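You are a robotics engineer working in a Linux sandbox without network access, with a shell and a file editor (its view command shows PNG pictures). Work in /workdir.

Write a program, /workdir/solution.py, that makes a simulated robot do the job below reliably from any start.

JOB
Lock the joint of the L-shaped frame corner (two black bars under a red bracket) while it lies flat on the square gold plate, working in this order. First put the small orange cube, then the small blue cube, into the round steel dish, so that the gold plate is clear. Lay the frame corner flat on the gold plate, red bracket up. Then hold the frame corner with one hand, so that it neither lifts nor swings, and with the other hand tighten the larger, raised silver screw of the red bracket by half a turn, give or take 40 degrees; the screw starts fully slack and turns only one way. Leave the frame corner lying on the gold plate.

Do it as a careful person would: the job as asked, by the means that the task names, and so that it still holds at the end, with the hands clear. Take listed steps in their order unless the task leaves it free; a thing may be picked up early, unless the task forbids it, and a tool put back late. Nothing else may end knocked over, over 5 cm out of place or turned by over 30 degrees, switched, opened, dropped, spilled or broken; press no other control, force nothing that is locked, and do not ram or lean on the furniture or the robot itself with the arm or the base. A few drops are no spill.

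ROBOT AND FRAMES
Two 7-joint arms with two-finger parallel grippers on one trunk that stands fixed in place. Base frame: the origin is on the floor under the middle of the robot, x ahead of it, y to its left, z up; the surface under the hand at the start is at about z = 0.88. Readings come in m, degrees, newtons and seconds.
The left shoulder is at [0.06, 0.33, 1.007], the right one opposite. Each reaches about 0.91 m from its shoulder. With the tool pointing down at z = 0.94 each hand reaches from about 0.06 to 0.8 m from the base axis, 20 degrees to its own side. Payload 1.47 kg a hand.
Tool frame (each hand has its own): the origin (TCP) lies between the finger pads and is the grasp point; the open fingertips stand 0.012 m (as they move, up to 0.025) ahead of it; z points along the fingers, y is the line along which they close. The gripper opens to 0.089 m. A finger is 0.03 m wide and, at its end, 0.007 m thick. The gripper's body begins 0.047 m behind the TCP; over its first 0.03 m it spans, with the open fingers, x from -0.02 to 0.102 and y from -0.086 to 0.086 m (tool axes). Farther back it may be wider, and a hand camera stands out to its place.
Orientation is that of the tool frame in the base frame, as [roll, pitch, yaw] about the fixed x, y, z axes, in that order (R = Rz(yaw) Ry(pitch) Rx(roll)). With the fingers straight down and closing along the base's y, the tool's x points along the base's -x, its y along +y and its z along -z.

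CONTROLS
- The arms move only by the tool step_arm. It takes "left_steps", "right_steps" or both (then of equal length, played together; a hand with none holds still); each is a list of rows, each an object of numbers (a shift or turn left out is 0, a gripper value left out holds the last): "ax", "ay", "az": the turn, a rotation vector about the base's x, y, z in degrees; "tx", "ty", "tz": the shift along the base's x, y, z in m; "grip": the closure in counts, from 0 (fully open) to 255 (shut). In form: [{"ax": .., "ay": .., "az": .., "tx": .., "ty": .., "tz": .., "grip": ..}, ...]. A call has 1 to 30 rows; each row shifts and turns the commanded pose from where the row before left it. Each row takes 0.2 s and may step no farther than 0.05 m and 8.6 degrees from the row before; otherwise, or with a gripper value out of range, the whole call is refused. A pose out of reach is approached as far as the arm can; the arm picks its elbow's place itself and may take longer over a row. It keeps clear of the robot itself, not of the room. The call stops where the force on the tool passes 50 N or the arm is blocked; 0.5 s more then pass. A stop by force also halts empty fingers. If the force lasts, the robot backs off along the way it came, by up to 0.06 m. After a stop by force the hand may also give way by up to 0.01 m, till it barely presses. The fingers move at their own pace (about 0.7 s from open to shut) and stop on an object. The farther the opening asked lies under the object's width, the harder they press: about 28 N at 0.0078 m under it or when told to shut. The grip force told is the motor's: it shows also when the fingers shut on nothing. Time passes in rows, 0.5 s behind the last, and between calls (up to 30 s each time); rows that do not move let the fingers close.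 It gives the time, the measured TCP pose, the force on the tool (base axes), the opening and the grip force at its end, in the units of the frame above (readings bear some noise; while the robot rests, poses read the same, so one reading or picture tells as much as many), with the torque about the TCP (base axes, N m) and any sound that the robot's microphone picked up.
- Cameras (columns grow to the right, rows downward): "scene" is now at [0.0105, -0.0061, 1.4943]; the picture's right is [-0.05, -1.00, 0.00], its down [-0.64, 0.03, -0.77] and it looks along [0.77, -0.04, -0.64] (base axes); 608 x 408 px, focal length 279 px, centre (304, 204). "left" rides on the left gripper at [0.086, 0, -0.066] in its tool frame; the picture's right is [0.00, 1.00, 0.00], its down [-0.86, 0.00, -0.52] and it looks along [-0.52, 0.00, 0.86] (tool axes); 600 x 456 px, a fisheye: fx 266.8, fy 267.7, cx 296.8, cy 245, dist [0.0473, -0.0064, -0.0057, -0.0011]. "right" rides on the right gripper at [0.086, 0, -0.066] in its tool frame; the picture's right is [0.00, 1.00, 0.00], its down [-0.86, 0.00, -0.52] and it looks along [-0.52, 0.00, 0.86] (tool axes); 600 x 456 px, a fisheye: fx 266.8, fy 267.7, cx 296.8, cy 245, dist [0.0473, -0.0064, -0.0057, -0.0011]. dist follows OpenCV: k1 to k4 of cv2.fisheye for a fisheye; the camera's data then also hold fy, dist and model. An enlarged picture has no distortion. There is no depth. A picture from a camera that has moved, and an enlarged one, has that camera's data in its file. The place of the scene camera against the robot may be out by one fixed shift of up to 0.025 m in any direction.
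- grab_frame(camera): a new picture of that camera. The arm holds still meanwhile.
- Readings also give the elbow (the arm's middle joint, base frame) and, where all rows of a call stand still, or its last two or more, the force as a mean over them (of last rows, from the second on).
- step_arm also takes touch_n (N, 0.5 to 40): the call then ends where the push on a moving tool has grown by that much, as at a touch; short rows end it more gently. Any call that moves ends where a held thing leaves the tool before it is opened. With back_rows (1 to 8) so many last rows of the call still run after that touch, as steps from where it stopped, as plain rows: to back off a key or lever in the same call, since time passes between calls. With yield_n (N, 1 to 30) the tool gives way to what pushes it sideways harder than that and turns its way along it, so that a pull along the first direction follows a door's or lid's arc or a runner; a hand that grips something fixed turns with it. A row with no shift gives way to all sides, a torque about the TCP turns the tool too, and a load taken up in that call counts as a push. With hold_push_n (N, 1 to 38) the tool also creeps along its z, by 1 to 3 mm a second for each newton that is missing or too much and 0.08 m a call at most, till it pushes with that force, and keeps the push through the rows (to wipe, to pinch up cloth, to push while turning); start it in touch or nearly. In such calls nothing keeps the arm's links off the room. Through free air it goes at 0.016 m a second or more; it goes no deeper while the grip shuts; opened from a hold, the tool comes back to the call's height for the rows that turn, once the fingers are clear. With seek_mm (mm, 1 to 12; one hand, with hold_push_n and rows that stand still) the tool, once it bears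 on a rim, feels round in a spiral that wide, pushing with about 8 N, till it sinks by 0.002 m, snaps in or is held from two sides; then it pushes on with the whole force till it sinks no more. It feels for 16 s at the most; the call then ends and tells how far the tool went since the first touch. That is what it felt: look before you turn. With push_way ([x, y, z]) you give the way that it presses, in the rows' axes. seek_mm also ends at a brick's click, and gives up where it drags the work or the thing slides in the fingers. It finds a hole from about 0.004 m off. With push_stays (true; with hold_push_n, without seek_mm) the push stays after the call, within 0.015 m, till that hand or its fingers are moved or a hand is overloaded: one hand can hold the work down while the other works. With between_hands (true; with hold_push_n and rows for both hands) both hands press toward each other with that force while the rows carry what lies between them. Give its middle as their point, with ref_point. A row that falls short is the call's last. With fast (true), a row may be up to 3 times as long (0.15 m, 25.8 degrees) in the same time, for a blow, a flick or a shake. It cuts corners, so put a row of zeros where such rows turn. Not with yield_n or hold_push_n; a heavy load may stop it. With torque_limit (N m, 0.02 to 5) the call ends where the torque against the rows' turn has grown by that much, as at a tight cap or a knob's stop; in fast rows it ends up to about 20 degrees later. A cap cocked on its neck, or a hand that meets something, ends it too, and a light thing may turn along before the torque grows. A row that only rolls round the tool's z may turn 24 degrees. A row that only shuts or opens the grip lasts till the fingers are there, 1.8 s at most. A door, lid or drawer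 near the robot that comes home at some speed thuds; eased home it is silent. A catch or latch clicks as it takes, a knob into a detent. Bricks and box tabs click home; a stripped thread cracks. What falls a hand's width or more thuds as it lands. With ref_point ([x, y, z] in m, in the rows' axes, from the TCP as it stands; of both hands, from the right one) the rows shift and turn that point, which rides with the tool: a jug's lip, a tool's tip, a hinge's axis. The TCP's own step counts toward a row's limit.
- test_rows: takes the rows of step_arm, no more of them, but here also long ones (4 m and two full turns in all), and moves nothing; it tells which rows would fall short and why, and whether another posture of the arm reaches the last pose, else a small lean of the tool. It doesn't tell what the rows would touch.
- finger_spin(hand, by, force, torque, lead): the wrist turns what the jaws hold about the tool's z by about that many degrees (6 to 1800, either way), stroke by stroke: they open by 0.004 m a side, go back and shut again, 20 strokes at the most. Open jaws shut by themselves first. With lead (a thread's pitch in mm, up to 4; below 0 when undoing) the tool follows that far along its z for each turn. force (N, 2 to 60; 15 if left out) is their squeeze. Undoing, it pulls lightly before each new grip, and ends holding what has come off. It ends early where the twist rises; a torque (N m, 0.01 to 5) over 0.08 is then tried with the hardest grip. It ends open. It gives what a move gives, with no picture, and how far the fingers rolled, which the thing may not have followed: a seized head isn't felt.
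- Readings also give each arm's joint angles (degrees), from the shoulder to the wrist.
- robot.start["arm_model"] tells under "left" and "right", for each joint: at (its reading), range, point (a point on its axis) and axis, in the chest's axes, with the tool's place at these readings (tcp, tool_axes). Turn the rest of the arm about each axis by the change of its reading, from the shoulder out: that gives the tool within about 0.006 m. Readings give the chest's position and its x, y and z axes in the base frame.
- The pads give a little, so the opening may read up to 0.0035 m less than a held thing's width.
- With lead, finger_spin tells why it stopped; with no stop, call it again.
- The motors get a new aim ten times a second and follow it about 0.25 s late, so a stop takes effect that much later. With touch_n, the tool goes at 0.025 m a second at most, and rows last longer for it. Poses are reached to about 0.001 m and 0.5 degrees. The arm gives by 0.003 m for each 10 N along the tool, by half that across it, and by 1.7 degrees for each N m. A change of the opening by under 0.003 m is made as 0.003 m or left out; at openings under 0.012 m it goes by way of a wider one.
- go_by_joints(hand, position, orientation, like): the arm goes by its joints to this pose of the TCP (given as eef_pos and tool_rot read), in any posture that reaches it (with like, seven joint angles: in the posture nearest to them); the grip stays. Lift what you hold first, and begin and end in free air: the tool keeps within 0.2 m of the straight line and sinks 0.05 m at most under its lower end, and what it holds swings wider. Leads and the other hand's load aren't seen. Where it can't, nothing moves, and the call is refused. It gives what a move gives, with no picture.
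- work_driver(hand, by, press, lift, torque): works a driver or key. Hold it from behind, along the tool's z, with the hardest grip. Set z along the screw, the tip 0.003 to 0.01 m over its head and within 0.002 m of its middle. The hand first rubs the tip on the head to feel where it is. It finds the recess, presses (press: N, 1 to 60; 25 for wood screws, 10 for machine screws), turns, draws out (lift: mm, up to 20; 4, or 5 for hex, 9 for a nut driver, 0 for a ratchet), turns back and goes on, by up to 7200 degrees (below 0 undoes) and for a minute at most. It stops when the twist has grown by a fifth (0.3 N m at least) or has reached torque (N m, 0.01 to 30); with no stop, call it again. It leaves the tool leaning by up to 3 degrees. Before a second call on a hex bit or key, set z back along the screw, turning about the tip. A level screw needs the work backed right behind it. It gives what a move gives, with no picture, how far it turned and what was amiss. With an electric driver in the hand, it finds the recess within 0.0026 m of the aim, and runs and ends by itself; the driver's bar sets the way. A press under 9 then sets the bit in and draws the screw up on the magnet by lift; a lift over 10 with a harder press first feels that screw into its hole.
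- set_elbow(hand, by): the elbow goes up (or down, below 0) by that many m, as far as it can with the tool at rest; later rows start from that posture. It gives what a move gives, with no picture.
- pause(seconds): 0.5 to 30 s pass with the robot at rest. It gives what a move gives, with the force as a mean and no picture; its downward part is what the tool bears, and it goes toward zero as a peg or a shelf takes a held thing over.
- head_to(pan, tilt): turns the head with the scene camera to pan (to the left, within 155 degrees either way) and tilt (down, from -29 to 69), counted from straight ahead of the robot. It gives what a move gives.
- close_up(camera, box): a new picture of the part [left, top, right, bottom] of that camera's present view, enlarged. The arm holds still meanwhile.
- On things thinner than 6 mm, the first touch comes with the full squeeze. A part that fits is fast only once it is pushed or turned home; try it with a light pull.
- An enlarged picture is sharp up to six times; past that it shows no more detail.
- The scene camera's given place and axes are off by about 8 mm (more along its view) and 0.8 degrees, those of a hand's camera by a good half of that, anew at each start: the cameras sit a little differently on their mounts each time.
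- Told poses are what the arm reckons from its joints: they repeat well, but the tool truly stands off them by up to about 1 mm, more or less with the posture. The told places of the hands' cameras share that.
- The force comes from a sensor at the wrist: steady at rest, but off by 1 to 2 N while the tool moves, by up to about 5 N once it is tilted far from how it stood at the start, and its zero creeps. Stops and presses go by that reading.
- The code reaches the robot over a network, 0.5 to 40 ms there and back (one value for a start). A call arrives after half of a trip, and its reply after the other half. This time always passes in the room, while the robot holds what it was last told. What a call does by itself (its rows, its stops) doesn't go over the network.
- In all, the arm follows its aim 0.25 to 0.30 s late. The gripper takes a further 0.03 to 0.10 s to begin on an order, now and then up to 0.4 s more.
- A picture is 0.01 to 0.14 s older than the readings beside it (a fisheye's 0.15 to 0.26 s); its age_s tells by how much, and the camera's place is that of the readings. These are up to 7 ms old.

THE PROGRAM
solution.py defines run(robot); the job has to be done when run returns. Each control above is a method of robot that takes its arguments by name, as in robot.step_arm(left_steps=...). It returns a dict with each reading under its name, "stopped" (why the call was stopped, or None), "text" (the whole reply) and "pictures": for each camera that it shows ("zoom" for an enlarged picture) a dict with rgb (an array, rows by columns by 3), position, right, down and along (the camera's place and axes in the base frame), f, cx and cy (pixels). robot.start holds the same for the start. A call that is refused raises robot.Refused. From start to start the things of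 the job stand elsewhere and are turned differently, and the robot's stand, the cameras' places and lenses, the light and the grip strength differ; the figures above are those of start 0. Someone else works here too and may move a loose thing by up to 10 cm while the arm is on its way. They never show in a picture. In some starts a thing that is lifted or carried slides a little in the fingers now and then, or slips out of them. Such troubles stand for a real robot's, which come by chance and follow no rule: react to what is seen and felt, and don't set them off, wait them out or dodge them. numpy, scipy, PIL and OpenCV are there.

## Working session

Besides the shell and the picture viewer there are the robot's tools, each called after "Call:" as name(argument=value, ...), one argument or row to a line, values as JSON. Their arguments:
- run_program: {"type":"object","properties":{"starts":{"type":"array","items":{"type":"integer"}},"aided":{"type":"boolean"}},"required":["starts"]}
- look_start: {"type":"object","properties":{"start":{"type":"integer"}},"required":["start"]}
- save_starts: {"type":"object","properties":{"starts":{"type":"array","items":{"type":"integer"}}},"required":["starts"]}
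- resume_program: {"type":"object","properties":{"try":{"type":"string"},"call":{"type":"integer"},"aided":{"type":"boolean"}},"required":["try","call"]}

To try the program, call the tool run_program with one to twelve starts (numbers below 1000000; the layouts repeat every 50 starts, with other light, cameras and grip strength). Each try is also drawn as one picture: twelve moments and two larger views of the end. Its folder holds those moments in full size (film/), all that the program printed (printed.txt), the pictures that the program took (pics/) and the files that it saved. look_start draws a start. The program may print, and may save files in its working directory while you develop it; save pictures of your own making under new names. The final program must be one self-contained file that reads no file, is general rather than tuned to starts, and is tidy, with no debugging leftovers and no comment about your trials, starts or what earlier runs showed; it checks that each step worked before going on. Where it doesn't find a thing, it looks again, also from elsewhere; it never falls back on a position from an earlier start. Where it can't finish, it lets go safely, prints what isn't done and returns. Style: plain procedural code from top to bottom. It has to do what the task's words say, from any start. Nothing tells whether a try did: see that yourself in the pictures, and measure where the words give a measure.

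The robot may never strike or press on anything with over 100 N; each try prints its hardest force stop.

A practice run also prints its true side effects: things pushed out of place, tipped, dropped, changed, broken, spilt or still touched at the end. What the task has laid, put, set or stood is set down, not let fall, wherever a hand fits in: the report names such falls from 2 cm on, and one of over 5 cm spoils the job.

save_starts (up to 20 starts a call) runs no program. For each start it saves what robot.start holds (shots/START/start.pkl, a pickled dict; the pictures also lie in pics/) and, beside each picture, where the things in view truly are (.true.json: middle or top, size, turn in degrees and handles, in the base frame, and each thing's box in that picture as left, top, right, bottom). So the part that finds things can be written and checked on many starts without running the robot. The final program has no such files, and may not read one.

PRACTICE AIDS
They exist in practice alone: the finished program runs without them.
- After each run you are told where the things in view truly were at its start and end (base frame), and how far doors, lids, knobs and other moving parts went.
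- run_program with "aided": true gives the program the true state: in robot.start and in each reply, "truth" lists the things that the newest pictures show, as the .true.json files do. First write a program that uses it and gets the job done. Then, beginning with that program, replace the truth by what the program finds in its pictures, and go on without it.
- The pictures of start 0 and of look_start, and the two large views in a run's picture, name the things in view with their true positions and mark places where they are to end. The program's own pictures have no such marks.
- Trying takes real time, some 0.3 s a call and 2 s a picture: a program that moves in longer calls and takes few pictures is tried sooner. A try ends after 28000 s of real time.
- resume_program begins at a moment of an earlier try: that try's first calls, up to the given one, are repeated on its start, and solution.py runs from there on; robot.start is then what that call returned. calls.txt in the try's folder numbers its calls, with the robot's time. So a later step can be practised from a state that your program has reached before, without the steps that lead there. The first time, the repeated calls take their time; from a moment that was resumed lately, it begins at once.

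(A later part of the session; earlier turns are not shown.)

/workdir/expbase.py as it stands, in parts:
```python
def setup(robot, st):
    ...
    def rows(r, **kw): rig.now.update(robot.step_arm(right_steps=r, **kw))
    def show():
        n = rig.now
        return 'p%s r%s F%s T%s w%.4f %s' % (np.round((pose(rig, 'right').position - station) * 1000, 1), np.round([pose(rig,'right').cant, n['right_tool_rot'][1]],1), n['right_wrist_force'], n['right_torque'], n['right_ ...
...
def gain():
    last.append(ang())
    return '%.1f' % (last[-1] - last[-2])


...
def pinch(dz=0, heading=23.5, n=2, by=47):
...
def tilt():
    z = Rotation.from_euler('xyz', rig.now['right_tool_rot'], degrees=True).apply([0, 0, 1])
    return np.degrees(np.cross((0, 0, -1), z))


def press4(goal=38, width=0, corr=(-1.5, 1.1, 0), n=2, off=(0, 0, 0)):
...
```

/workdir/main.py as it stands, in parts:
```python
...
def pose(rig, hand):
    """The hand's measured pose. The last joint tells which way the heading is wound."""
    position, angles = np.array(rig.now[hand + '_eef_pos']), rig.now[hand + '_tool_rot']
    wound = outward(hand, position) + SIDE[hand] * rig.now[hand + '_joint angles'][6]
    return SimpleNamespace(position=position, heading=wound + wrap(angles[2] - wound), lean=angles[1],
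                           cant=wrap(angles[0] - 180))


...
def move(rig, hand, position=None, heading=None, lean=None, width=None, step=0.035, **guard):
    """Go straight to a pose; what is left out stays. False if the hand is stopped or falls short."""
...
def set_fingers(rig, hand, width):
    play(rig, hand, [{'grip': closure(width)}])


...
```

Call:
resume_program(
  try="047_start315",
  call=144,
  aided=true,
)

```text
start 315: the program ran to its end; ended at 353 s after 96 calls; force stops 0; side effects: frame corner is still touched; picture: runs/055_start315/film.png
truly, at the start (base frame, m): orange test cube middle [0.47, 0.02, 0.891], turned -90.0 degrees; steel parts dish middle [0.611, 0.067, 0.901], turned 175.0 degrees; blue test cube middle [0.43, 0.08, 0.891], turned -90.0 degrees; frame corner middle [0.308, 0.031, 0.889], turned -91.0 degrees; gold build plate top [0.45, 0.05, 0.881], turned -90.0 degrees; frame corner screw middle [0.277, 0.054, 0.902], turned to -0.0 degrees (shut 0.0, open 1440.0); gold build plate middle [0.45, 0.05, 0.881], turned -90.0 degrees; spares case latch middle [0.606, -0.28, 0.965], slid to 0.0 (shut 0.0, open 0.026); spares case lid middle [0.666, -0.323, 0.977], turned to -0.0 degrees (shut 0.0, open 96.0); spares case middle [0.664, -0.321, 0.924], turned -125.0 degrees
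truly, at the end (base frame, m): orange test cube middle [0.634, 0.054, 0.904], turned -116.0 degrees; steel parts dish middle [0.611, 0.067, 0.901], turned 175.0 degrees; blue test cube middle [0.59, 0.076, 0.904], turned -116.0 degrees; frame corner middle [0.454, 0.044, 0.891], turned -179.0 degrees; gold build plate top [0.448, 0.052, 0.881], turned -89.0 degrees; frame corner screw middle [0.475, 0.076, 0.903], turned to 11.3 degrees (shut 0.0, open 1440.0); gold build plate middle [0.448, 0.052, 0.881], turned -89.0 degrees; spares case latch middle [0.606, -0.28, 0.965], slid to 0.0 (shut 0.0, open 0.026); filament dryer cord middle [0.859, 0.141, 0.891]; glass wash jar middle [0.59, 0.47, 0.925], turned -90.0 degrees; filament dryer dial middle [0.804, 0.33, 0.923], turned to 0.0 degrees (shut 0.0, open 180.0); spares case middle [0.664, -0.321, 0.924], turned -125.0 degrees; spares case lid middle [0.666, -0.323, 0.977], turned to -0.0 degrees (shut 0.0, open 96.0)
truly, parts that move: frame corner screw turns from 0 (shut) to 1440 (open) degrees: -0 at the start, -0 to 11.3 on the way, 11.3 at the end; spares case latch slides from 0 (shut) to 26 (open) mm: 0 at the start, 0 to 0 on the way, 0 at the end; spares case lid turns from 0 (shut) to 96 (open) degrees: -0 at the start, -0 to -0 on the way, -0 at the end; filament dryer dial turns from 0 (shut) to 180 (open) degrees: 0 at the start, 0 to 0 on the way, 0 at the end
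press5 38 0.005 0.0059 [0. 0.] -> 1.9 | [ 0.6 -1.2] [1.  1.3 4.2] [1.3 0.5 4.3]
press5 38 0.005 0.0059 [0. 0.] -> 1.7 | [ 1.1 -1.5] [0.7 0.6 4.2] [0.3 0.5 4.3]
press5 38 0.005 0.0056 [0. 0.] -> 0.1 | [ 1.3 -1.6] [1.3 1.  4.5] [ 1.4 -0.6  3.9]
press5 38 0.005 0.0056 [0. 0.] -> 1.0 | [ 0.8 -1.8] [0.5 0.6 4.3] [0.5 0.  4.1]
press5 38 0.005 0.005 [-1.5  1.1] -> 0.1 | [-0.5 -0.6] [0.  1.  4.4] [0.2 1.  4.1]
press5 38 0.005 0.0059 [-1.5  1.1] -> 0.2 | [-0.5 -0.6] [-0.3  0.3  4.4] [-0.4  0.5  4.3]
press5 38 0.005 0.0059 [-1.5  1.1] -> 0.6 | [-0.2 -0.5] [0.6 0.3 4.4] [0.6 0.3 4.3]
press5 38 0.004 0.0036 [0. 0.] -> 0.9 | [ 0.9 -1.1] [2.  1.5 4.4] [ 3.1 -1.1  4.2]
press5 38 0.004 0.0036 [0. 0.] -> 0.0 | [ 1. -1.] [0.9 1.  4.4] [ 2.1 -0.6  4.1]
press5 38 0.004 0.0036 [0. 0.] -> 2.8 | [ 0.4 -1. ] [2.1 1.9 4.5] [ 3.2 -0.8  4.2]
press5 38 0.006 0.0069 [0. 0.] -> 1.5 | [ 0.6 -1.4] [1.2 0.1 3.7] [1.  0.3 4. ]
press5 38 0.006 0.0059 [0. 0.] -> 0.2 | [ 0.9 -1.6] [1.5 0.2 4.3] [ 1.3 -0.3  4.3]
press5 38 0.006 0.0063 [0. 0.] -> 0.3 | [ 0.9 -1.6] [0.9 0.  4.1] [ 1.1 -0.1  4.1]
```

```bash
cd /workdir && cat > exp7.py <<'EOF'

def where():
    r = rig.robot.grab_frame(camera='right')
    return [(t['name'][:5], np.round(t.get('middle', t.get('top')), 4).tolist(), t.get('turn')) for t in r['truth'] if t['name'] in ('frame corner', 'gold build plate')]

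def run(robot):
    setup(robot, [0.4744, 0.0769, 0.9273] if robot.start['right_eef_pos'][0] > 0.45 else [0.4224, 0.08, 0.9264])
    print(where())
    for dz in (0, 0, 0, -0.0007, -0.0007, 0.0015, 0.0015, 0.003, 0.003): pinch(dz)
    pinch(0, 47, 4, 94); pinch(0, 47, 4, 94); pinch(0, 10, 1, 20); pinch(0, 10, 1, 20)
    print(where())
    for _ in range(3): press4(38, 0.005)
    for _ in range(5): press4(46, 0.005)
    print(where())
EOF
cat main.py expbase.py exp5.py exp7.py > solution.py
```

```text
(no output)
```

Call:
resume_program(
  try="047_start315",
  call=144,
  aided=true,
)

```text
start 315: the program crashed; ended at 232 s after 3 calls; force stops 0; side effects: frame corner is still touched; picture: runs/056_start315/film.png
truly, at the start (base frame, m): orange test cube middle [0.47, 0.02, 0.891], turned -90.0 degrees; steel parts dish middle [0.611, 0.067, 0.901], turned 175.0 degrees; blue test cube middle [0.43, 0.08, 0.891], turned -90.0 degrees; frame corner middle [0.308, 0.031, 0.889], turned -91.0 degrees; gold build plate top [0.45, 0.05, 0.881], turned -90.0 degrees; frame corner screw middle [0.277, 0.054, 0.902], turned to -0.0 degrees (shut 0.0, open 1440.0); gold build plate middle [0.45, 0.05, 0.881], turned -90.0 degrees; spares case latch middle [0.606, -0.28, 0.965], slid to 0.0 (shut 0.0, open 0.026); spares case lid middle [0.666, -0.323, 0.977], turned to -0.0 degrees (shut 0.0, open 96.0); spares case middle [0.664, -0.321, 0.924], turned -125.0 degrees
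truly, at the end (base frame, m): steel parts dish middle [0.611, 0.067, 0.901], turned 175.0 degrees; blue test cube middle [0.59, 0.076, 0.904], turned -116.0 degrees; frame corner middle [0.453, 0.045, 0.891], turned -179.0 degrees; gold build plate top [0.45, 0.05, 0.881], turned -90.0 degrees; frame corner screw middle [0.475, 0.077, 0.903], turned to 0.0 degrees (shut 0.0, open 1440.0); gold build plate middle [0.45, 0.05, 0.881], turned -90.0 degrees; spares case latch middle [0.606, -0.28, 0.965], slid to 0.0 (shut 0.0, open 0.026); filament dryer cord middle [0.859, 0.141, 0.891]; glass wash jar middle [0.59, 0.47, 0.925], turned -90.0 degrees; filament dryer dial middle [0.804, 0.33, 0.923], turned to 0.0 degrees (shut 0.0, open 180.0); spares case middle [0.664, -0.321, 0.924], turned -125.0 degrees; spares case lid middle [0.666, -0.323, 0.977], turned to -0.0 degrees (shut 0.0, open 96.0)
truly, parts that move: frame corner screw turns from 0 (shut) to 1440 (open) degrees: -0 at the start, -0 to -0 on the way, 0 at the end; spares case latch slides from 0 (shut) to 26 (open) mm: 0 at the start, 0 to 0 on the way, 0 at the end; spares case lid turns from 0 (shut) to 96 (open) degrees: -0 at the start, -0 to -0 on the way, -0 at the end; filament dryer dial turns from 0 (shut) to 180 (open) degrees: 0 at the start, 0 to 0 on the way, 0 at the end
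Traceback (most recent call last):
  File "solution.py", line 1034, in run
    print(where())
          ~~~~~^^
  File "solution.py", line 1030, in where
    return [(t['name'][:5], np.round(t.get('middle', t.get('top')), 4).tolist(), t.get('turn')) for t in r['truth'] if t['name'] in ('frame corner', 'gold build plate')]
                            ~~~~~~~~^^^^^^^^^^^^^^^^^^^^^^^^^^^^^^^^^^
TypeError: unsupported operand type(s) for *: 'NoneType' and 'float'
```

```bash
cd /workdir && sed -i "s/    return \[(t\['name'\]\[:5\].*/    return [{k: v for k, v in t.items() if k in ('name', 'middle', 'centre', 'position', 'turn', 'yaw', 'turned')} for t in r['truth'] if t['name'] in ('frame corner', 'gold build plate')]/" exp7.py && grep -n "truth" harness.py | head -5; cat main.py expbase.py exp5.py exp7.py > solution.py
```

```text
7:_S = SimpleNamespace(call=0, truth={}, pic=None, rec=[], seen={})
22:                _S.truth = {t['name']: t for t in r.get('truth', []) if 'centre' in t}
47:    t = _S.truth.get(_N[name]); e = ''
52:    _S.rec.append(dict(pic=_S.pic, name=name, near=np.array(near), reach=reach, floor=floor, eye=picture['eye'], axes=picture['axes'], truth=t, out=out))
57:    t = _S.truth.get('frame corner screw'); e = ''
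```

Call:
resume_program(
  try="047_start315",
  call=144,
  aided=true,
)

```text
start 315: the program ran to its end; ended at 395 s after 157 calls; force stops 1, the hardest at 50 N; side effects: frame corner is still touched; picture: runs/057_start315/film.png
truly, at the start (base frame, m): orange test cube middle [0.47, 0.02, 0.891], turned -90.0 degrees; steel parts dish middle [0.611, 0.067, 0.901], turned 175.0 degrees; blue test cube middle [0.43, 0.08, 0.891], turned -90.0 degrees; frame corner middle [0.308, 0.031, 0.889], turned -91.0 degrees; gold build plate top [0.45, 0.05, 0.881], turned -90.0 degrees; frame corner screw middle [0.277, 0.054, 0.902], turned to -0.0 degrees (shut 0.0, open 1440.0); gold build plate middle [0.45, 0.05, 0.881], turned -90.0 degrees; spares case latch middle [0.606, -0.28, 0.965], slid to 0.0 (shut 0.0, open 0.026); spares case lid middle [0.666, -0.323, 0.977], turned to -0.0 degrees (shut 0.0, open 96.0); spares case middle [0.664, -0.321, 0.924], turned -125.0 degrees
truly, at the end (base frame, m): orange test cube middle [0.634, 0.054, 0.904], turned -116.0 degrees; steel parts dish middle [0.611, 0.067, 0.901], turned 175.0 degrees; blue test cube middle [0.59, 0.076, 0.904], turned -116.0 degrees; frame corner middle [0.454, 0.045, 0.891], turned -179.0 degrees; gold build plate top [0.451, 0.054, 0.881], turned -89.0 degrees; frame corner screw middle [0.476, 0.076, 0.904], turned to 45.2 degrees (shut 0.0, open 1440.0); gold build plate middle [0.451, 0.054, 0.881], turned -89.0 degrees; spares case latch middle [0.606, -0.28, 0.965], slid to 0.0 (shut 0.0, open 0.026); filament dryer cord middle [0.859, 0.141, 0.891]; glass wash jar middle [0.59, 0.47, 0.925], turned -90.0 degrees; filament dryer dial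 middle [0.804, 0.33, 0.923], turned to 0.0 degrees (shut 0.0, open 180.0); spares case middle [0.664, -0.321, 0.924], turned -125.0 degrees; spares case lid middle [0.666, -0.323, 0.977], turned to -0.0 degrees (shut 0.0, open 96.0)
truly, parts that move: frame corner screw turns from 0 (shut) to 1440 (open) degrees: -0 at the start, -0 to 45.2 on the way, 45.2 at the end; spares case latch slides from 0 (shut) to 26 (open) mm: 0 at the start, 0 to 0 on the way, 0 at the end; spares case lid turns from 0 (shut) to 96 (open) degrees: -0 at the start, -0 to -0 on the way, -0 at the end; filament dryer dial turns from 0 (shut) to 180 (open) degrees: 0 at the start, 0 to 0 on the way, 0 at the end
0.1  1.3] r[0.2 0.2] F[0.0, 0.8, -0.3] T[-0.03, 0.01, 0.03] w0.0083 
pinch 0.0015 23.5 2 -> 0.1 | p[-1.3  0.5  1.2] r[ 0.1 -0.1] F[0.2, 0.5, -0.3] T[0.01, 0.01, 0.01] w0.0083 
pinch 0.003 23.5 2 -> 0.1 | p[-0.1  0.1  3. ] r[0.2 0. ] F[0.2, 0.7, -0.3] T[0.0, 0.0, 0.01] w0.0083 
pinch 0.003 23.5 2 -> 0.0 | p[0.  0.4 2.5] r[ 0.3 -0.2] F[-0.7, 0.5, -0.1] T[-0.02, 0.0, 0.03] w0.0083 
pinch 0 47 4 -> 1.0 | p[-0.6  0.7  0.4] r[-0.2  0.1] F[0.3, 1.1, -0.3] T[-0.01, -0.04, -0.01] w0.0083 
pinch 0 47 4 -> 0.7 | p[-0.5  0.2  0.5] r[0. 0.] F[0.0, 1.8, -0.3] T[0.0, -0.04, -0.01] w0.0083 
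pinch 0 10 1 -> 0.1 | p[-0.3  0.3  0.5] r[ 0.2 -0.1] F[0.1, 0.6, -0.3] T[-0.02, -0.02, 0.04] w0.0083 
pinch 0 10 1 -> 0.0 | p[-0.2 -0.1  0.7] r[0. 0.] F[-1.1, 0.9, 0.0] T[-0.02, 0.02, 0.08] w0.0083 
[{'name': 'frame corner', 'centre': [0.453, 0.045, 0.891], 'yaw': -179.0}, {'name': 'gold build plate', 'yaw': -90.0}, {'name': 'gold build plate', 'centre': [0.45, 0.05, 0.881], 'yaw': -90.0}]
press4 38 0.005 0.0053 [-1.5  1.1  0. ] 2 -> 1.9 | [-1.  -0.2] [0.1 1.5 4.3] [-0.7  0.5] p[1.1 1.2 4. ] r[-0.8  0.2] F[-0.2, 0.5, 38.0] T[0.0, 0.04, 0.03] w0.0069 
press4 38 0.005 0.0043 [-1.5  1.1  0. ] 2 -> 0.6 | [-0.3 -0.3] [0.3 1.7 4.3] [ 0.2 -0.2] p[0.9 0.7 4.2] r[ 0.3 -0.1] F[-0.5, -0.7, 38.1] T[-0.04, -0.02, 0.03] w0.0026 
press4 38 0.005 0.0053 [-1.5  1.1  0. ] 2 -> 0.0 | [-0.5  0.1] [1.  2.2 4.5] [0.3 0.6] p[2.2 1.2 4.3] r[0.  0.7] F[-0.1, -1.2, 36.6] T[-0.05, 0.03, 0.04] w0.0063 
press4 46 0.005 0.0059 [-1.5  1.1  0. ] 2 -> 9.1 | [-0.3 -0.3] [1.2 1.3 3.5] [0.2 0.1] p[2.5 1.  4.2] r[0.1 0.2] F[-1.2, -2.5, 44.5] T[-0.1, 0.06, 0.07] w0.0083 
press4 46 0.005 0.0043 [-1.5  1.1  0. ] 2 -> 12.9 | [-0.4 -0.6] [0.2 1.5 4.3] [ 0.3 -0. ] p[1.7 0.3 4.2] r[0.3 0.1] F[-0.7, -1.9, 43.2] T[-0.11, 0.06, 0.05] w0.0023 
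press4 46 0.005 0.005 [-1.5  1.1  0. ] 2 -> 12.0 | [-0.5 -0.6] [0.9 2.4 4.1] [-0.2 -0. ] p[2.6 1.  3.9] r[-0.2 -0.1] F[-1.5, -4.4, 45.4] T[-0.15, 0.14, 0.08] w0.0073 
press4 46 0.005 0.0059 [-1.5  1.1  0. ] 2 -> 4.0 | [-0.  -0.2] [ 2.8  3.6 -1.5] [-0.5 -0.7] p[ 6.9  2.4 -1.4] r[-0.2 -0.8] F[-4.9, -10.9, 42.2] T[-0.15, 0.49, 0.24] w0.0089 
press4 46 0.005 0.0059 [-1.5  1.1  0. ] 2 -> 0.8 | [-0.6 -0.3] [0.2 1.7 4.2] [0.1 0.4] p[2.8 0.7 4.4] r[-0.1  0.4] F[-0.1, -2.8, 44.0] T[-0.11, 0.07, 0.05] w0.0076 
[{'name': 'frame corner', 'centre': [0.454, 0.045, 0.891], 'yaw': -179.0}, {'name': 'gold build plate', 'yaw': -89.0}, {'name': 'gold build plate', 'centre': [0.451, 0.054, 0.881], 'yaw': -89.0}]
```

```bash
cd /workdir && cat harness.py | sed -n 1,120p; for d in runs/04[3-7]_*; do [ -f $d/calls.txt ] && echo $d $(grep -c hold_push_n $d/calls.txt) $(wc -l < $d/calls.txt); done
```

```text
# ======== development harness (not part of the final program)
import pickle as _pk
np.set_printoptions(precision=4, suppress=True, linewidth=200)
_N = {ORANGE: 'orange test cube', BLUE: 'blue test cube', DISH: 'steel parts dish', PLATE: 'gold build plate', FRAME: 'frame corner'}
_S = SimpleNamespace(call=0, truth={}, pic=None, rec=[], seen={})


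class _Proxy:
    def __init__(self, robot):
        self._r = robot
        self.start = robot.start
        self.Refused = robot.Refused

    def __getattr__(self, name):
        def call(**kw):
            _S.call += 1
            r = getattr(self._r, name)(**kw)
            if r.get('pictures'):
                _S.pic = '%03d_%s' % (_S.call, list(r['pictures'])[0])
                _S.truth = {t['name']: t for t in r.get('truth', []) if 'centre' in t}
            if r.get('stopped') and 'as much as was asked' not in r['stopped']:
                print(_S.call, '!! STOP', r['stopped'][:160])
            for line in r['text'].split('\n'):
                if 'out of reach' in line or 'sound' in line or 'heard' in line:
                    print(_S.call, '!!', line[:200])
            return r
        return call


def _wrap(name, after):
    inner = globals()[name]
    def outer(*a, **k):
        out = inner(*a, **k)
        after(out, *a, **k)
        return out
    globals()[name] = outer
    return outer


_find, _find_screw = find, find_screw


def _after_find(out, picture, name, near, reach, floor):
    m, c, pl = find.last
    t = _S.truth.get(_N[name]); e = ''
    if t:
        e = 'err %s yaw %.1f' % (np.round((middle(name, pl) - t['centre'][:2]) * 1000, 1), 0 if name == DISH else wrap(pl[2] - t['yaw'], 360 if name == FRAME else 90))
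        if t.get('tilt'): e += ' TILT %s' % t['tilt']
    print(' ', _S.pic, name, 'OK ' if out is not None else 'NONE', 'm %.2f c %.2f' % (m, c), np.round(middle(name, pl), 4), '%.1f' % pl[2], e)
    _S.rec.append(dict(pic=_S.pic, name=name, near=np.array(near), reach=reach, floor=floor, eye=picture['eye'], axes=picture['axes'], truth=t, out=out))


def _after_screw(out, picture, near, reach):
    m, q, d, pl = find_screw.last
    t = _S.truth.get('frame corner screw'); e = ''
    if t: e = 'err %s true %.1f' % (np.round((pl[:2] - t['centre'][:2]) * 1000, 1), t['now'])
    print(' ', _S.pic, 'screw', 'OK ' if out is not None else 'NONE', 'm %.2f q %.2f d %.2f' % (m, q, d), np.round(pl, 4), e, 'turned %.1f' % _S.rig.turned)
    _S.rec.append(dict(pic=_S.pic, name='screw', near=np.array(near), reach=reach, eye=picture['eye'], axes=picture['axes'], truth=t, out=out))


def _brief(tag):
    def after(out, rig, hand, *a, **k):
        n = rig.now
        print(_S.call, tag, hand, [x for x in a if isinstance(x, str)], '->', out, n[hand + '_eef_pos'], 'h %.0f l %.0f' % (pose(rig, hand).heading, pose(rig, hand).lean), 'w', n[hand + '_gripper_width'], n[hand + '_grasp_force'], 'F', n[hand + '_wrist_force'], 'T', n[hand + '_torque'], 'elb %.2f' % n[hand + '_elbow'][2])
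    return after


def _after_aim(out, rig, hand): _S.rig = rig
def _after_carry(out, rig, hand, *a):
    if not out: _brief('!! carry')(out, rig, hand, *a)
def _after_fingers(out, rig, hand, width):
    if width in (0, SCREW_OPENING) and hand == TURNER and may_hold(rig, HOLDER):
        n = rig.now
        print(_S.call, 'fingers', n[hand + '_eef_pos'], n[hand + '_gripper_width'], n[hand + '_grasp_force'], 'F', n[hand + '_wrist_force'], 'holder', n['left_gripper_width'], n['left_wrist_force'], n['left_torque'])


_wrap('find', _after_find); _wrap('find_screw', _after_screw); _wrap('pose', _after_aim)
_wrap('agreeing_mount', lambda out, *a: print('  mount', np.round(out[0] * 1000, 1), out[1], 'miss %.2f' % (out[2] * 1000)))
_wrap('reach_screw', lambda out, rig: print(_S.call, 'station', out, rig.now['right_eef_pos']))
_wrap('take_hold', _brief('take_hold')); _wrap('lower', _brief('lower')); _wrap('carry', _after_carry); _wrap('set_fingers', _after_fingers)
_wrap('draw_off_dish', _brief('!! draw_off')); _wrap('press_stroke', lambda out, rig, st: print(_S.call, 'press', out, rig.now['right_eef_pos']))
_run = run


def run(robot):
    import contextlib, io
    log = io.StringIO()
    try:
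        with contextlib.redirect_stdout(log):
            _run(_Proxy(robot))
    finally:
        open('log.txt', 'w').write(log.getvalue())
        print('\n'.join(l[:130] for l in log.getvalue().split('\n') if l.startswith(('Done', 'Stopped')) or ('!!' in l and 'carry' not in l)))
        _pk.dump(_S.rec, open('rec.pkl', 'wb'))
runs/043_start214 0 212
runs/044_start0 0 271
runs/045_start300 0 218
runs/045_start301 0 215
runs/045_start302 0 198
runs/045_start303 0 245
runs/045_start304 0 216
runs/045_start305 0 199
runs/045_start306 0 205
runs/045_start307 0 232
runs/045_start308 0 209
runs/045_start309 0 195
runs/045_start310 0 199
runs/045_start311 0 195
runs/046_start352 0 122
runs/046_start357 0 122
runs/046_start364 0 136
runs/046_start365 0 120
runs/047_start312 0 195
runs/047_start313 0 205
runs/047_start314 0 207
runs/047_start315 0 2100
runs/047_start316 0 208
runs/047_start317 0 212
runs/047_start318 0 196
runs/047_start319 0 198
runs/047_start406 0 193
runs/047_start407 0 248
runs/047_start411 0 195
runs/047_start414 0 195
```

```bash
cd /workdir && for d in runs/0[3-4][0-9]_*; do [ -f $d/log.txt ] && n=$(grep -c " press " $d/log.txt) && [ $n -gt 0 ] && echo $d presses $n grip $(grep " fingers " $d/log.txt | head -1 | awk '{print $6,$7}') $(grep "screw OK" $d/log.txt | sed 's/.*true \([-0-9.]*\) .*/\1/' | tail -n +4 | head -16 | tr '\n' ' '); done; echo; for d in runs/045_* runs/047_*; do echo $d $(grep " fingers " $d/log.txt | head -1 | awk '{print $6,$7}') $(grep "screw OK" $d/log.txt | sed 's/.*true \([-0-9.]*\) .*/\1/' | tail -n +4 | head -9 | tr '\n' ' '); done
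```

```text
runs/037_start13 presses 4 grip 0.0084 21.0 0.0 0.6 46.6 92.5 139.0 185.1
runs/037_start9 presses 4 grip 0.0084 23.1 0.0 8.4 16.0 62.3 108.5 155.3 178.6
runs/041_start112 presses 1 grip 0.0083 21.8 0.0 17.9 34.4 51.0 68.2 87.5 99.9 117.8 135.9 153.1 162.8 165.7 188.8
runs/045_start308 presses 4 grip 0.0084 20.8 0.0 6.5 52.7 99.7 146.2 193.1
runs/047_start315 presses 203 grip 0.0083 21.4 0.0 0.7 0.8 2.0 2.0 4.7 4.8 4.9 8.4 13.0 13.0 13.1 13.1 17.8 23.6 23.7

runs/045_start300 0.0083 27.7 0.0 45.5 92.2 138.3 184.3
runs/045_start301 0.0084 28.0 0.0 45.8 92.1 137.9 183.4
runs/045_start302 0.0084 27.9 0.0 46.4 92.7 139.1 185.3
runs/045_start303 0.0084 22.9 0.0 32.3 58.1 86.2 124.2 164.8 182.8
runs/045_start304 0.0084 26.9 0.0 42.9 86.5 130.8 175.9
runs/045_start305 0.0084 27.8 0.0 46.0 92.1 138.6 184.1
runs/045_start306 0.0084 27.4 0.0 31.4 65.8 81.5 116.3 150.1 171.5
runs/045_start307 0.0084 21.8 0.0 29.0 53.2 76.9 102.9 128.4 157.3 169.1
runs/045_start308 0.0084 20.8 0.0 6.5 52.7 99.7 146.2 193.1
runs/045_start309 0.0084 28.4 0.0 46.1 91.5 137.8 183.4
runs/045_start310 0.0084 27.5 0.0 45.8 90.9 136.5 182.3
runs/045_start311 0.0084 28.1 0.0 44.6 90.1 135.5 181.9
runs/047_start312 0.0084 28.0 0.0 46.2 91.5 137.6 182.3
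runs/047_start313 0.0083 23.9 0.0 45.3 90.6 136.9 165.2 188.2
runs/047_start314 0.0085 22.7 0.0 31.7 61.3 101.6 133.8 157.1 174.2
runs/047_start315 0.0083 21.4 0.0 0.7 0.8 2.0 2.0 4.7 4.8 4.9 8.4
runs/047_start316 0.0084 28.0 0.0 31.6 60.8 90.8 121.8 161.2 180.6
runs/047_start317 0.0086 27.3 0.0 45.3 89.3 134.7 179.0
runs/047_start318 0.0083 26.8 0.0 46.3 89.9 135.5 180.5
runs/047_start319 0.0085 27.6 0.0 44.4 89.1 133.7 179.1
runs/047_start406 0.0083 28.1 0.0 45.8 91.2 137.3 182.8
runs/047_start407 0.0084 23.8 0.0 29.9 59.7 90.0 126.0 160.6 178.1
runs/047_start411 0.0084 28.1 0.0 42.3 84.7 126.2 169.3
runs/047_start414 0.0083 27.8 0.0 45.3 90.4 136.6 183.1
```

```bash
cd /workdir && cat > exp8.py <<'EOF'

def press6(goal=46, width=0.005, off=(0, 0, 0), n=2, slide=(0, 0)):
    up = station + (0, 0, 0.008) + off
    move(rig, 'right', up); move(rig, 'right', up, 23.5, 0, width)
    w = rig.now['right_gripper_width']
    rows([{}] * 12, hold_push_n=38, yield_n=1)
    f = [rig.now['right_wrist_force'][2]]
    for _ in range(2):
        rows([dict(tz=-(goal - rig.now['right_wrist_force'][2]) / 1900), {}, {}]); f.append(rig.now['right_wrist_force'][2])
    a = np.round(tilt()[:2], 1), np.round((pose(rig, 'right').position - station) * 1000, 1)
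    rows([dict(az=-47 / n, tx=slide[0] / n, ty=slide[1] / n)] * n); b = show()
    rows([dict(tz=0.01)] * 4); move(rig, 'right', up, width=0.018)
    print(goal, width, w, off, n, slide, '->', gain(), '|', f, *a, b, file=LOG, flush=True)

def run(robot):
    global LOG
    LOG = open('out.txt', 'w')
    setup(robot, [0.4744, 0.0769, 0.9273] if robot.start['right_eef_pos'][0] > 0.45 else [0.4224, 0.08, 0.9264])
    for _ in range(3): press6(46, 0)
    for _ in range(4): press6()
    for _ in range(4): press6(off=(-0.001, -0.0013, 0))
    for _ in range(3): press6(width=0.004, off=(-0.001, -0.0013, 0))
    for s in ((0.006, 0), (-0.006, 0), (0, 0.006), (0, -0.006)): press6(44, 0, slide=s)
EOF
cat main.py expbase.py exp5.py exp8.py > solution.py
```

```text
(no output)
```

Call:
resume_program(
  try="047_start315",
  call=144,
  aided=true,
)

```text
start 315: the program crashed; ended at 402 s after 134 calls; force stops 5, the hardest at 51 N; side effects: frame corner is still touched; corner screw is still touched; picture: runs/058_start315/film.png
truly, at the start (base frame, m): orange test cube middle [0.47, 0.02, 0.891], turned -90.0 degrees; steel parts dish middle [0.611, 0.067, 0.901], turned 175.0 degrees; blue test cube middle [0.43, 0.08, 0.891], turned -90.0 degrees; frame corner middle [0.308, 0.031, 0.889], turned -91.0 degrees; gold build plate top [0.45, 0.05, 0.881], turned -90.0 degrees; frame corner screw middle [0.277, 0.054, 0.902], turned to -0.0 degrees (shut 0.0, open 1440.0); gold build plate middle [0.45, 0.05, 0.881], turned -90.0 degrees; spares case latch middle [0.606, -0.28, 0.965], slid to 0.0 (shut 0.0, open 0.026); spares case lid middle [0.666, -0.323, 0.977], turned to -0.0 degrees (shut 0.0, open 96.0); spares case middle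 [0.664, -0.321, 0.924], turned -125.0 degrees
truly, at the end (base frame, m): orange test cube middle [0.634, 0.054, 0.904], turned -116.0 degrees; steel parts dish middle [0.611, 0.067, 0.901], turned 175.0 degrees; blue test cube middle [0.59, 0.076, 0.904], turned -116.0 degrees; frame corner middle [0.457, 0.045, 0.891], turned -179.0 degrees; gold build plate top [0.45, 0.055, 0.881], turned -89.0 degrees; frame corner screw middle [0.479, 0.077, 0.903], turned to 26.0 degrees (shut 0.0, open 1440.0); gold build plate middle [0.45, 0.055, 0.881], turned -89.0 degrees; spares case latch middle [0.606, -0.28, 0.965], slid to 0.0 (shut 0.0, open 0.026); filament dryer cord middle [0.859, 0.141, 0.891]; glass wash jar middle [0.59, 0.47, 0.925], turned -90.0 degrees; filament dryer dial middle [0.804, 0.33, 0.923], turned to 0.0 degrees (shut 0.0, open 180.0); spares case middle [0.664, -0.321, 0.924], turned -125.0 degrees; spares case lid middle [0.666, -0.323, 0.977], turned to -0.0 degrees (shut 0.0, open 96.0)
truly, parts that move: frame corner screw turns from 0 (shut) to 1440 (open) degrees: -0 at the start, -0 to 26 on the way, 26 at the end; spares case latch slides from 0 (shut) to 26 (open) mm: 0 at the start, 0 to 0 on the way, 0 at the end; spares case lid turns from 0 (shut) to 96 (open) degrees: -0 at the start, -0 to -0 on the way, -0 at the end; filament dryer dial turns from 0 (shut) to 180 (open) degrees: 0 at the start, 0 to 0 on the way, 0 at the end
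Traceback (most recent call last):
  File "solution.py", line 1049, in run
    for s in ((0.006, 0), (-0.006, 0), (0, 0.006), (0, -0.006)): press6(44, 0, slide=s)
                                                                 ~~~~~~^^^^^^^^^^^^^^^^
  File "solution.py", line 1037, in press6
    rows([dict(az=-47 / n, tx=slide[0] / n, ty=slide[1] / n)] * n); b = show()
    ~~~~^^^^^^^^^^^^^^^^^^^^^^^^^^^^^^^^^^^^^^^^^^^^^^^^^^^^^^^^^^
  File "solution.py", line 873, in rows
    def rows(r, **kw): rig.now.update(robot.step_arm(right_steps=r, **kw))
                                      ~~~~~~~~~~~~~~^^^^^^^^^^^^^^^^^^^^^
Refused: row 1 steps farther than a row can; nothing moved
```

```bash
cd /workdir && cat $(ls -d runs/0*_start315 | tail -1)/out.txt
```

```text
46 0 0.0 (0, 0, 0) 2 (0, 0) -> 0.7 | [37.6, 43.8, 46.8] [ 1.3 -1.1] [0.7 1.5 4.1] p[2.3 0.4 4.2] r[2.4 0.2] F[-2.1, -4.7, 46.5] T[-0.18, 0.14, 0.08] w0.0000 
46 0 0.0 (0, 0, 0) 2 (0, 0) -> 0.1 | [38.0, 44.2, 45.2] [ 1.4 -1.8] [0.  0.4 4.2] p[0.7 0.1 4.1] r[ 2.1 -0.4] F[-1.9, -2.6, 44.5] T[-0.09, 0.1, 0.07] w0.0000 
46 0 0.0 (0, 0, 0) 2 (0, 0) -> 0.2 | [37.8, 43.5, 45.0] [ 1.3 -1.3] [0.4 0.4 4.2] p[ 1.7 -0.3  4.1] r[ 2.3 -0.2] F[-3.8, -4.8, 46.1] T[-0.13, 0.14, 0.06] w0.0000 
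46 0.005 0.0059 (0, 0, 0) 2 (0, 0) -> 6.1 | [37.6, 43.2, 46.7] [ 1.  -1.5] [0.6 0.7 3.8] p[ 2.1 -0.2  3.8] r[1.8 0. ] F[-2.5, -4.7, 46.0] T[-0.12, 0.12, 0.04] w0.0083 
46 0.005 0.0059 (0, 0, 0) 2 (0, 0) -> 9.5 | [37.6, 43.0, 44.7] [ 0.7 -1.3] [1.6 1.2 4.1] p[ 3.  -0.4  4. ] r[1.5 0.3] F[-2.7, -5.6, 45.7] T[-0.14, 0.19, 0.09] w0.0079 
46 0.005 0.0059 (0, 0, 0) 2 (0, 0) -> 1.3 | [37.5, 1.6, 33.3] [ 1.  -1.5] [ 2.2  2.6 -1. ] p[ 7.2  0.2 -1.3] r[ 1.4 -1.4] F[0.0, -7.4, 32.6] T[-0.29, 0.5, 0.16] w0.0083 
46 0.005 0.0059 (0, 0, 0) 2 (0, 0) -> 2.5 | [1.9, 33.6, 42.4] [ 0.4 -0.9] [ 3.   2.4 -1. ] p[ 7.6  0.8 -1.2] r[ 0.9 -0.8] F[-2.5, -8.9, 39.5] T[-0.36, 0.71, 0.2] w0.0089 
46 0.005 0.0056 (-0.001, -0.0013, 0) 2 (0, 0) -> 0.1 | [37.6, 42.5, 0.5] [ 1.7 -1.6] [ 2.3 -1.2  5. ] p[ 1.1 -0.8  5.1] r[ 1. -2.] F[-0.3, 1.4, 2.3] T[0.02, -0.02, 0.01] w0.0059 
46 0.005 0.0059 (-0.001, -0.0013, 0) 2 (0, 0) -> 1.2 | [0.9, 33.5, 43.8] [ 0.9 -2. ] [ 0.5  1.7 -1.2] p[ 6.8  0.4 -0.9] r[ 0.9 -1.6] F[-1.4, -8.3, 40.6] T[-0.39, 0.64, 0.21] w0.0099 
46 0.005 0.0059 (-0.001, -0.0013, 0) 2 (0, 0) -> 0.5 | [1.6, 32.9, 43.3] [ 1.2 -1.7] [ 2.2  2.1 -1.4] p[ 8.9 -0.1 -1. ] r[ 1.6 -1.7] F[-1.3, -8.9, 41.7] T[-0.39, 0.68, 0.21] w0.0099 
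46 0.005 0.0059 (-0.001, -0.0013, 0) 2 (0, 0) -> 0.0 | [37.2, 2.0, 33.0] [ 0.9 -3.9] [3.  1.6 3.7] p[5.4 2.9 4.3] r[ 0.3 -3.5] F[-2.3, -5.6, 31.8] T[-0.26, 0.09, 0.03] w0.0073 
46 0.004 0.004 (-0.001, -0.0013, 0) 2 (0, 0) -> 1.6 | [37.5, 43.0, 44.4] [ 1.1 -2.9] [-0.3  0.   4.3] p[0.8 0.7 4.4] r[ 1.8 -1.5] F[-0.8, -0.4, 44.5] T[-0.04, -0.12, 0.04] w0.0000 
46 0.004 0.004 (-0.001, -0.0013, 0) 2 (0, 0) -> 2.1 | [37.1, 42.9, 45.8] [ 1.1 -2.9] [-0.1  0.2  4.6] p[1.3 0.7 4.4] r[ 1.5 -1.5] F[-0.8, -0.3, 44.2] T[-0.02, -0.12, 0.05] w0.0000 
46 0.004 0.004 (-0.001, -0.0013, 0) 2 (0, 0) -> 0.1 | [37.3, 43.1, 46.1] [ 1.2 -2.4] [ 0.  -0.1  4.4] p[1.3 0.1 4.3] r[ 2.1 -1.2] F[-1.9, -2.0, 44.8] T[-0.05, -0.06, -0.01] w0.0000 
```

```bash
cd /workdir && cat > exp9.py <<'EOF'

def wedge(width=0.007, first=6, force=34):
    up = station + (0, 0, 0.008)
    move(rig, 'right', up); move(rig, 'right', up, 23.5, 0, width)
    w = [rig.now['right_gripper_width']]; z = []
    def note(): w.append(rig.now['right_gripper_width']); z.append(round(float(pose(rig, 'right').position[2] - station[2]) * 1000, 1))
    rows([{}] * 12, hold_push_n=first, push_stays=True); note()
    rows([{'grip': 255}] + [{}] * 8, hold_push_n=force); note()
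    rows([dict(az=-23.5)] * 2, hold_push_n=force); b = show()
    rows([dict(tz=0.01)] * 4); move(rig, 'right', up, width=0.018)
    print(width, first, force, '->', gain(), '|', w, z, b, file=LOG, flush=True)

def toppinch(dz, force):
    move(rig, 'right', station + (0, 0, dz), 23.5, 0, 0.018)
    set_fingers(rig, 'right', 0); w = rig.now['right_gripper_width']
    rows([{}] * 6 + [dict(az=-23.5)] * 2, hold_push_n=force); b = show()
    set_fingers(rig, 'right', 0.018); move(rig, 'right', station + (0, 0, 0.008))
    print('top', dz, force, '->', gain(), '|', w, b, file=LOG, flush=True)

def run(robot):
    global LOG
    LOG = open('out.txt', 'w')
    setup(robot, [0.4744, 0.0769, 0.9273] if robot.start['right_eef_pos'][0] > 0.45 else [0.4224, 0.08, 0.9264])
    for w, f in ((0.006, 6), (0.007, 6), (0.0075, 6), (0.006, 30), (0.007, 20), (0.007, 30), (0.0075, 15)): wedge(w, f)
    for dz, f in ((0.005, 10), (0.0046, 10), (0.0043, 10), (0.0046, 20), (0.0043, 20), (0.004, 5)): toppinch(dz, f)
EOF
cat main.py expbase.py exp5.py exp9.py > solution.py
```

```text
(no output)
```

Call:
resume_program(
  try="047_start315",
  call=144,
  aided=true,
)

```text
start 315: the program ran to its end; ended at 374 s after 94 calls; force stops 0; side effects: frame corner is still touched; picture: runs/059_start315/film.png
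truly, at the start (base frame, m): orange test cube middle [0.47, 0.02, 0.891], turned -90.0 degrees; steel parts dish middle [0.611, 0.067, 0.901], turned 175.0 degrees; blue test cube middle [0.43, 0.08, 0.891], turned -90.0 degrees; frame corner middle [0.308, 0.031, 0.889], turned -91.0 degrees; gold build plate top [0.45, 0.05, 0.881], turned -90.0 degrees; frame corner screw middle [0.277, 0.054, 0.902], turned to -0.0 degrees (shut 0.0, open 1440.0); gold build plate middle [0.45, 0.05, 0.881], turned -90.0 degrees; spares case latch middle [0.606, -0.28, 0.965], slid to 0.0 (shut 0.0, open 0.026); spares case lid middle [0.666, -0.323, 0.977], turned to -0.0 degrees (shut 0.0, open 96.0); spares case middle [0.664, -0.321, 0.924], turned -125.0 degrees
truly, at the end (base frame, m): orange test cube middle [0.634, 0.054, 0.904], turned -116.0 degrees; steel parts dish middle [0.611, 0.067, 0.901], turned 175.0 degrees; blue test cube middle [0.59, 0.076, 0.904], turned -116.0 degrees; frame corner middle [0.454, 0.044, 0.891], turned -179.0 degrees; gold build plate top [0.457, 0.063, 0.881], turned -87.0 degrees; frame corner screw middle [0.475, 0.075, 0.904], turned to 17.9 degrees (shut 0.0, open 1440.0); gold build plate middle [0.457, 0.063, 0.881], turned -87.0 degrees; spares case latch middle [0.606, -0.28, 0.965], slid to 0.0 (shut 0.0, open 0.026); filament dryer cord middle [0.859, 0.141, 0.891]; glass wash jar middle [0.59, 0.47, 0.925], turned -90.0 degrees; filament dryer dial middle [0.804, 0.33, 0.923], turned to 0.0 degrees (shut 0.0, open 180.0); spares case middle [0.664, -0.321, 0.924], turned -125.0 degrees; spares case lid middle [0.666, -0.323, 0.977], turned to -0.0 degrees (shut 0.0, open 96.0)
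truly, parts that move: frame corner screw turns from 0 (shut) to 1440 (open) degrees: -0 at the start, -0 to 17.9 on the way, 17.9 at the end; spares case latch slides from 0 (shut) to 26 (open) mm: 0 at the start, 0 to 0 on the way, 0 at the end; spares case lid turns from 0 (shut) to 96 (open) degrees: -0 at the start, -0 to -0 on the way, -0 at the end; filament dryer dial turns from 0 (shut) to 180 (open) degrees: 0 at the start, 0 to 0 on the way, 0 at the end
```

```bash
cd /workdir && cat $(ls -d runs/0*_start315 | tail -1)/out.txt
```

```text
0.006 6 34 -> 0.3 | [0.0059, 0.0056, 0.0] [4.7, 4.3] p[4.6 1.2 4.4] r[ 1.4 -0.4] F[-5.1, -8.0, 33.1] T[-0.16, 0.26, 0.08] w0.0000 
0.007 6 34 -> 0.1 | [0.0079, 0.0079, 0.0] [3.8, 4.1] p[4.7 1.8 4.2] r[ 1.3 -0.2] F[-3.6, -6.6, 32.6] T[-0.17, 0.17, 0.07] w0.0000 
0.0075 6 34 -> 4.0 | [0.0079, 0.0079, 0.0] [4.0, 4.2] p[4.  1.8 4.4] r[ 0.9 -0.5] F[-5.5, -7.3, 33.3] T[-0.19, 0.19, 0.06] w0.0000 
0.006 30 34 -> 0.6 | [0.0059, 0.0073, 0.0073] [4.4, 4.1] p[5.3 1.3 4.1] r[ 1.1 -0.6] F[-4.5, -8.6, 34.1] T[-0.19, 0.27, 0.09] w0.0000 
0.007 20 34 -> 0.2 | [0.0079, 0.0092, 0.0] [4.2, 4.2] p[4.5 2.4 4.2] r[ 1.4 -0.3] F[-4.1, -7.0, 33.6] T[-0.19, 0.2, 0.05] w0.0000 
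0.007 30 34 -> 0.1 | [0.0079, 0.0099, 0.0] [3.9, 4.2] p[6.  1.4 4.1] r[ 1.4 -0.5] F[-2.6, -7.4, 34.2] T[-0.17, 0.21, 0.08] w0.0000 
0.0075 15 34 -> 0.1 | [0.0079, 0.0089, 0.0] [4.3, 4.4] p[4.8 0.5 4.1] r[ 1.2 -0.2] F[-3.9, -8.5, 33.0] T[-0.22, 0.23, 0.08] w0.0000 
top 0.005 10 -> 0.5 | 0.0 p[ 2.7 -0.1  4.6] r[ 0.3 -0.3] F[-0.5, 0.3, 0.6] T[-0.03, -0.01, 0.01] w0.0000 stopped in row 8 (right hand):
top 0.0046 10 -> 0.4 | 0.0 p[2.7 0.1 4.7] r[ 0.2 -0.2] F[1.1, -2.0, 9.9] T[-0.1, -0.01, 0.02] w0.0000 
top 0.0043 10 -> 0.5 | 0.0 p[ 1.7 -0.2  4.6] r[ 0.1 -0.2] F[-0.7, -0.2, 0.8] T[-0.02, 0.0, 0.02] w0.0000 stopped in row 8 (right hand):
top 0.0046 20 -> 0.0 | 0.0 p[2.8 0.2 4.5] r[ 0.7 -0.7] F[-1.5, -3.5, 18.6] T[-0.12, 0.04, 0.02] w0.0000 
top 0.0043 20 -> 4.6 | 0.0083 p[ 1.3  1.3 -1.2] r[0.2 0. ] F[0.0, -2.3, 18.2] T[-0.18, -0.06, 0.09] w0.0083 
top 0.004 5 -> 6.5 | 0.0083 p[-2.3  0.4 -1.3] r[-0.2  0.2] F[-0.8, 1.8, 5.1] T[0.02, -0.07, 0.07] w0.0083 
```

```bash
cd /workdir && cat > exp10.py <<'EOF'

def toppinch(dz, force, wait=6, turn=23.5, sink=0):
    move(rig, 'right', station + (0, 0, dz), 23.5, 0, 0.018)
    set_fingers(rig, 'right', 0); w = rig.now['right_gripper_width'], rig.now['right_grasp_force']
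    if sink: rows([dict(tz=-sink / 2)] * 2)
    rows([{}] * wait + [dict(az=-turn)] * 2, **(dict(hold_push_n=force) if force else {})); b = show(), rig.now['right_grasp_force']
    set_fingers(rig, 'right', 0.018); move(rig, 'right', station + (0, 0, 0.008))
    print('top', dz, force, wait, turn, sink, '->', gain(), '|', w, b, file=LOG, flush=True)

def run(robot):
    global LOG
    LOG = open('out.txt', 'w')
    setup(robot, [0.4744, 0.0769, 0.9273] if robot.start['right_eef_pos'][0] > 0.45 else [0.4224, 0.08, 0.9264])
    for a in ((0.004, 5), (0.004, 5), (0.0035, 5), (0.004, 0, 0), (0.0035, 0, 0), (0.004, 5, 6, 0), (0, 5), (0, 5), (0, 2), (0, 10), (0.0035, 0, 0, 23.5, 0.0035), (0, 0, 0), (0, 0, 6), (-0.001, 0, 0), (-0.0015, 0, 0)): toppinch(*a)
EOF
cat main.py expbase.py exp5.py exp10.py > solution.py
```

```text
(no output)
```

Call:
resume_program(
  try="047_start315",
  call=144,
  aided=true,
)

```text
start 315: the program ran to its end; ended at 328 s after 93 calls; force stops 0; side effects: frame corner is still touched; picture: runs/060_start315/film.png
truly, at the start (base frame, m): orange test cube middle [0.47, 0.02, 0.891], turned -90.0 degrees; steel parts dish middle [0.611, 0.067, 0.901], turned 175.0 degrees; blue test cube middle [0.43, 0.08, 0.891], turned -90.0 degrees; frame corner middle [0.308, 0.031, 0.889], turned -91.0 degrees; gold build plate top [0.45, 0.05, 0.881], turned -90.0 degrees; frame corner screw middle [0.277, 0.054, 0.902], turned to -0.0 degrees (shut 0.0, open 1440.0); gold build plate middle [0.45, 0.05, 0.881], turned -90.0 degrees; spares case latch middle [0.606, -0.28, 0.965], slid to 0.0 (shut 0.0, open 0.026); spares case lid middle [0.666, -0.323, 0.977], turned to -0.0 degrees (shut 0.0, open 96.0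); spares case middle [0.664, -0.321, 0.924], turned -125.0 degrees
truly, at the end (base frame, m): orange test cube middle [0.634, 0.054, 0.904], turned -116.0 degrees; steel parts dish middle [0.611, 0.067, 0.901], turned 175.0 degrees; blue test cube middle [0.59, 0.076, 0.904], turned -116.0 degrees; frame corner middle [0.453, 0.045, 0.891], turned -179.0 degrees; gold build plate top [0.451, 0.051, 0.881], turned -90.0 degrees; frame corner screw middle [0.475, 0.077, 0.904], turned to 9.8 degrees (shut 0.0, open 1440.0); gold build plate middle [0.451, 0.051, 0.881], turned -90.0 degrees; spares case latch middle [0.606, -0.28, 0.965], slid to 0.0 (shut 0.0, open 0.026); filament dryer cord middle [0.859, 0.141, 0.891]; glass wash jar middle [0.59, 0.47, 0.925], turned -90.0 degrees; filament dryer dial middle [0.804, 0.33, 0.923], turned to 0.0 degrees (shut 0.0, open 180.0); spares case middle [0.664, -0.321, 0.924], turned -125.0 degrees; spares case lid middle [0.666, -0.323, 0.977], turned to -0.0 degrees (shut 0.0, open 96.0)
truly, parts that move: frame corner screw turns from 0 (shut) to 1440 (open) degrees: -0 at the start, -0 to 9.8 on the way, 9.8 at the end; spares case latch slides from 0 (shut) to 26 (open) mm: 0 at the start, 0 to 0 on the way, 0 at the end; spares case lid turns from 0 (shut) to 96 (open) degrees: -0 at the start, -0 to -0 on the way, -0 at the end; filament dryer dial turns from 0 (shut) to 180 (open) degrees: 0 at the start, 0 to 0 on the way, 0 at the end
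```

```bash
cd /workdir && cat $(ls -d runs/0*_start315 | tail -1)/out.txt
```

```text
top 0.004 5 6 23.5 0 -> 0.2 | (0.0, 15.4) ('p[ 0.2 -0.5  4.6] r[ 0.4 -0.1] F[-0.4, 0.1, 0.9] T[-0.02, -0.02, 0.01] w0.0000 stopped in row 8 (right hand):', 16.2)
top 0.004 5 6 23.5 0 -> 0.0 | (0.0, 15.9) ('p[ 0.2 -0.4  4.7] r[ 0.1 -0.3] F[-0.6, -0.3, 1.0] T[-0.04, 0.01, 0.01] w0.0000 stopped in row 8 (right hand):', 17.9)
top 0.0035 5 6 23.5 0 -> 0.0 | (0.0, 16.0) ('p[0.2 0.2 4.5] r[-0.1  0.2] F[0.2, 0.3, 0.8] T[-0.04, -0.01, 0.02] w0.0000 stopped in row 8 (right hand):', 16.9)
top 0.004 0 0 23.5 0 -> 0.0 | (0.0, 15.6) ('p[-0.7 -0.3  4.7] r[0.3 0.2] F[0.0, 0.5, -0.2] T[-0.05, 0.0, 0.01] w0.0000 stopped in row 2 (right hand):', 18.0)
top 0.0035 0 0 23.5 0 -> 0.0 | (0.0, 15.8) ('p[ 0.3 -0.3  4.8] r[0. 0.] F[-0.5, 0.4, 1.8] T[-0.01, -0.03, 0.02] w0.0000 stopped in row 2 (right hand):', 17.9)
top 0.004 5 6 0 0 -> 0.0 | (0.0, 16.0) ('p[-0.7  0.2  4.5] r[-0.1 -0.2] F[-0.8, -0.8, 5.0] T[-0.06, 0.02, 0.01] w0.0000 ', 17.0)
top 0 5 6 23.5 0 -> 0.5 | (0.0083, 21.5) ('p[ 1.  -0.4 -0.2] r[0.3 0.2] F[-1.7, 0.1, 5.3] T[0.02, 0.03, 0.05] w0.0083 ', 21.8)
top 0 5 6 23.5 0 -> 0.3 | (0.0083, 22.3) ('p[ 1.2 -0.1 -0.3] r[0.3 0.1] F[-1.3, 1.0, 4.5] T[0.0, 0.01, 0.05] w0.0083 ', 22.1)
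top 0 2 6 23.5 0 -> 0.1 | (0.0083, 22.2) ('p[0.5 0.1 0. ] r[-0.2 -0.1] F[-0.2, 1.0, 2.5] T[-0.03, 0.02, 0.05] w0.0083 ', 22.2)
top 0 10 6 23.5 0 -> 2.8 | (0.0083, 21.7) ('p[ 1.7  0.3 -0.5] r[0.1 0. ] F[0.0, -0.7, 9.8] T[-0.05, 0.0, 0.05] w0.0083 ', 21.8)
top 0.0035 0 0 23.5 0.0035 -> 0.3 | (0.0, 16.4) ('p[0.4 0.4 4.6] r[0.2 0.2] F[0.0, 0.2, 0.7] T[-0.05, -0.01, 0.01] w0.0000 stopped in row 2 (right hand):', 15.9)
top 0 0 0 23.5 0 -> 0.1 | (0.0083, 21.7) ('p[ 0.3  0.3 -0.1] r[-0.2  0.1] F[0.0, 0.6, -0.3] T[-0.05, -0.05, 0.05] w0.0083 ', 21.6)
top 0 0 6 23.5 0 -> 0.0 | (0.0083, 22.1) ('p[-0.2  0.2  0.1] r[0.3 0.1] F[-0.1, 0.6, -0.3] T[-0.04, -0.02, 0.06] w0.0083 ', 21.6)
top -0.001 0 0 23.5 0 -> 3.4 | (0.0083, 21.7) ('p[ 0.3 -0.1 -1.2] r[ 0.1 -0.1] F[0.4, 0.6, -0.2] T[-0.07, -0.01, 0.06] w0.0083 ', 21.9)
top -0.0015 0 0 23.5 0 -> 2.1 | (0.0083, 21.8) ('p[-0.2  0.5 -1.1] r[0. 0.] F[0.0, 0.2, -0.2] T[-0.03, -0.03, 0.03] w0.0083 ', 21.9)
```

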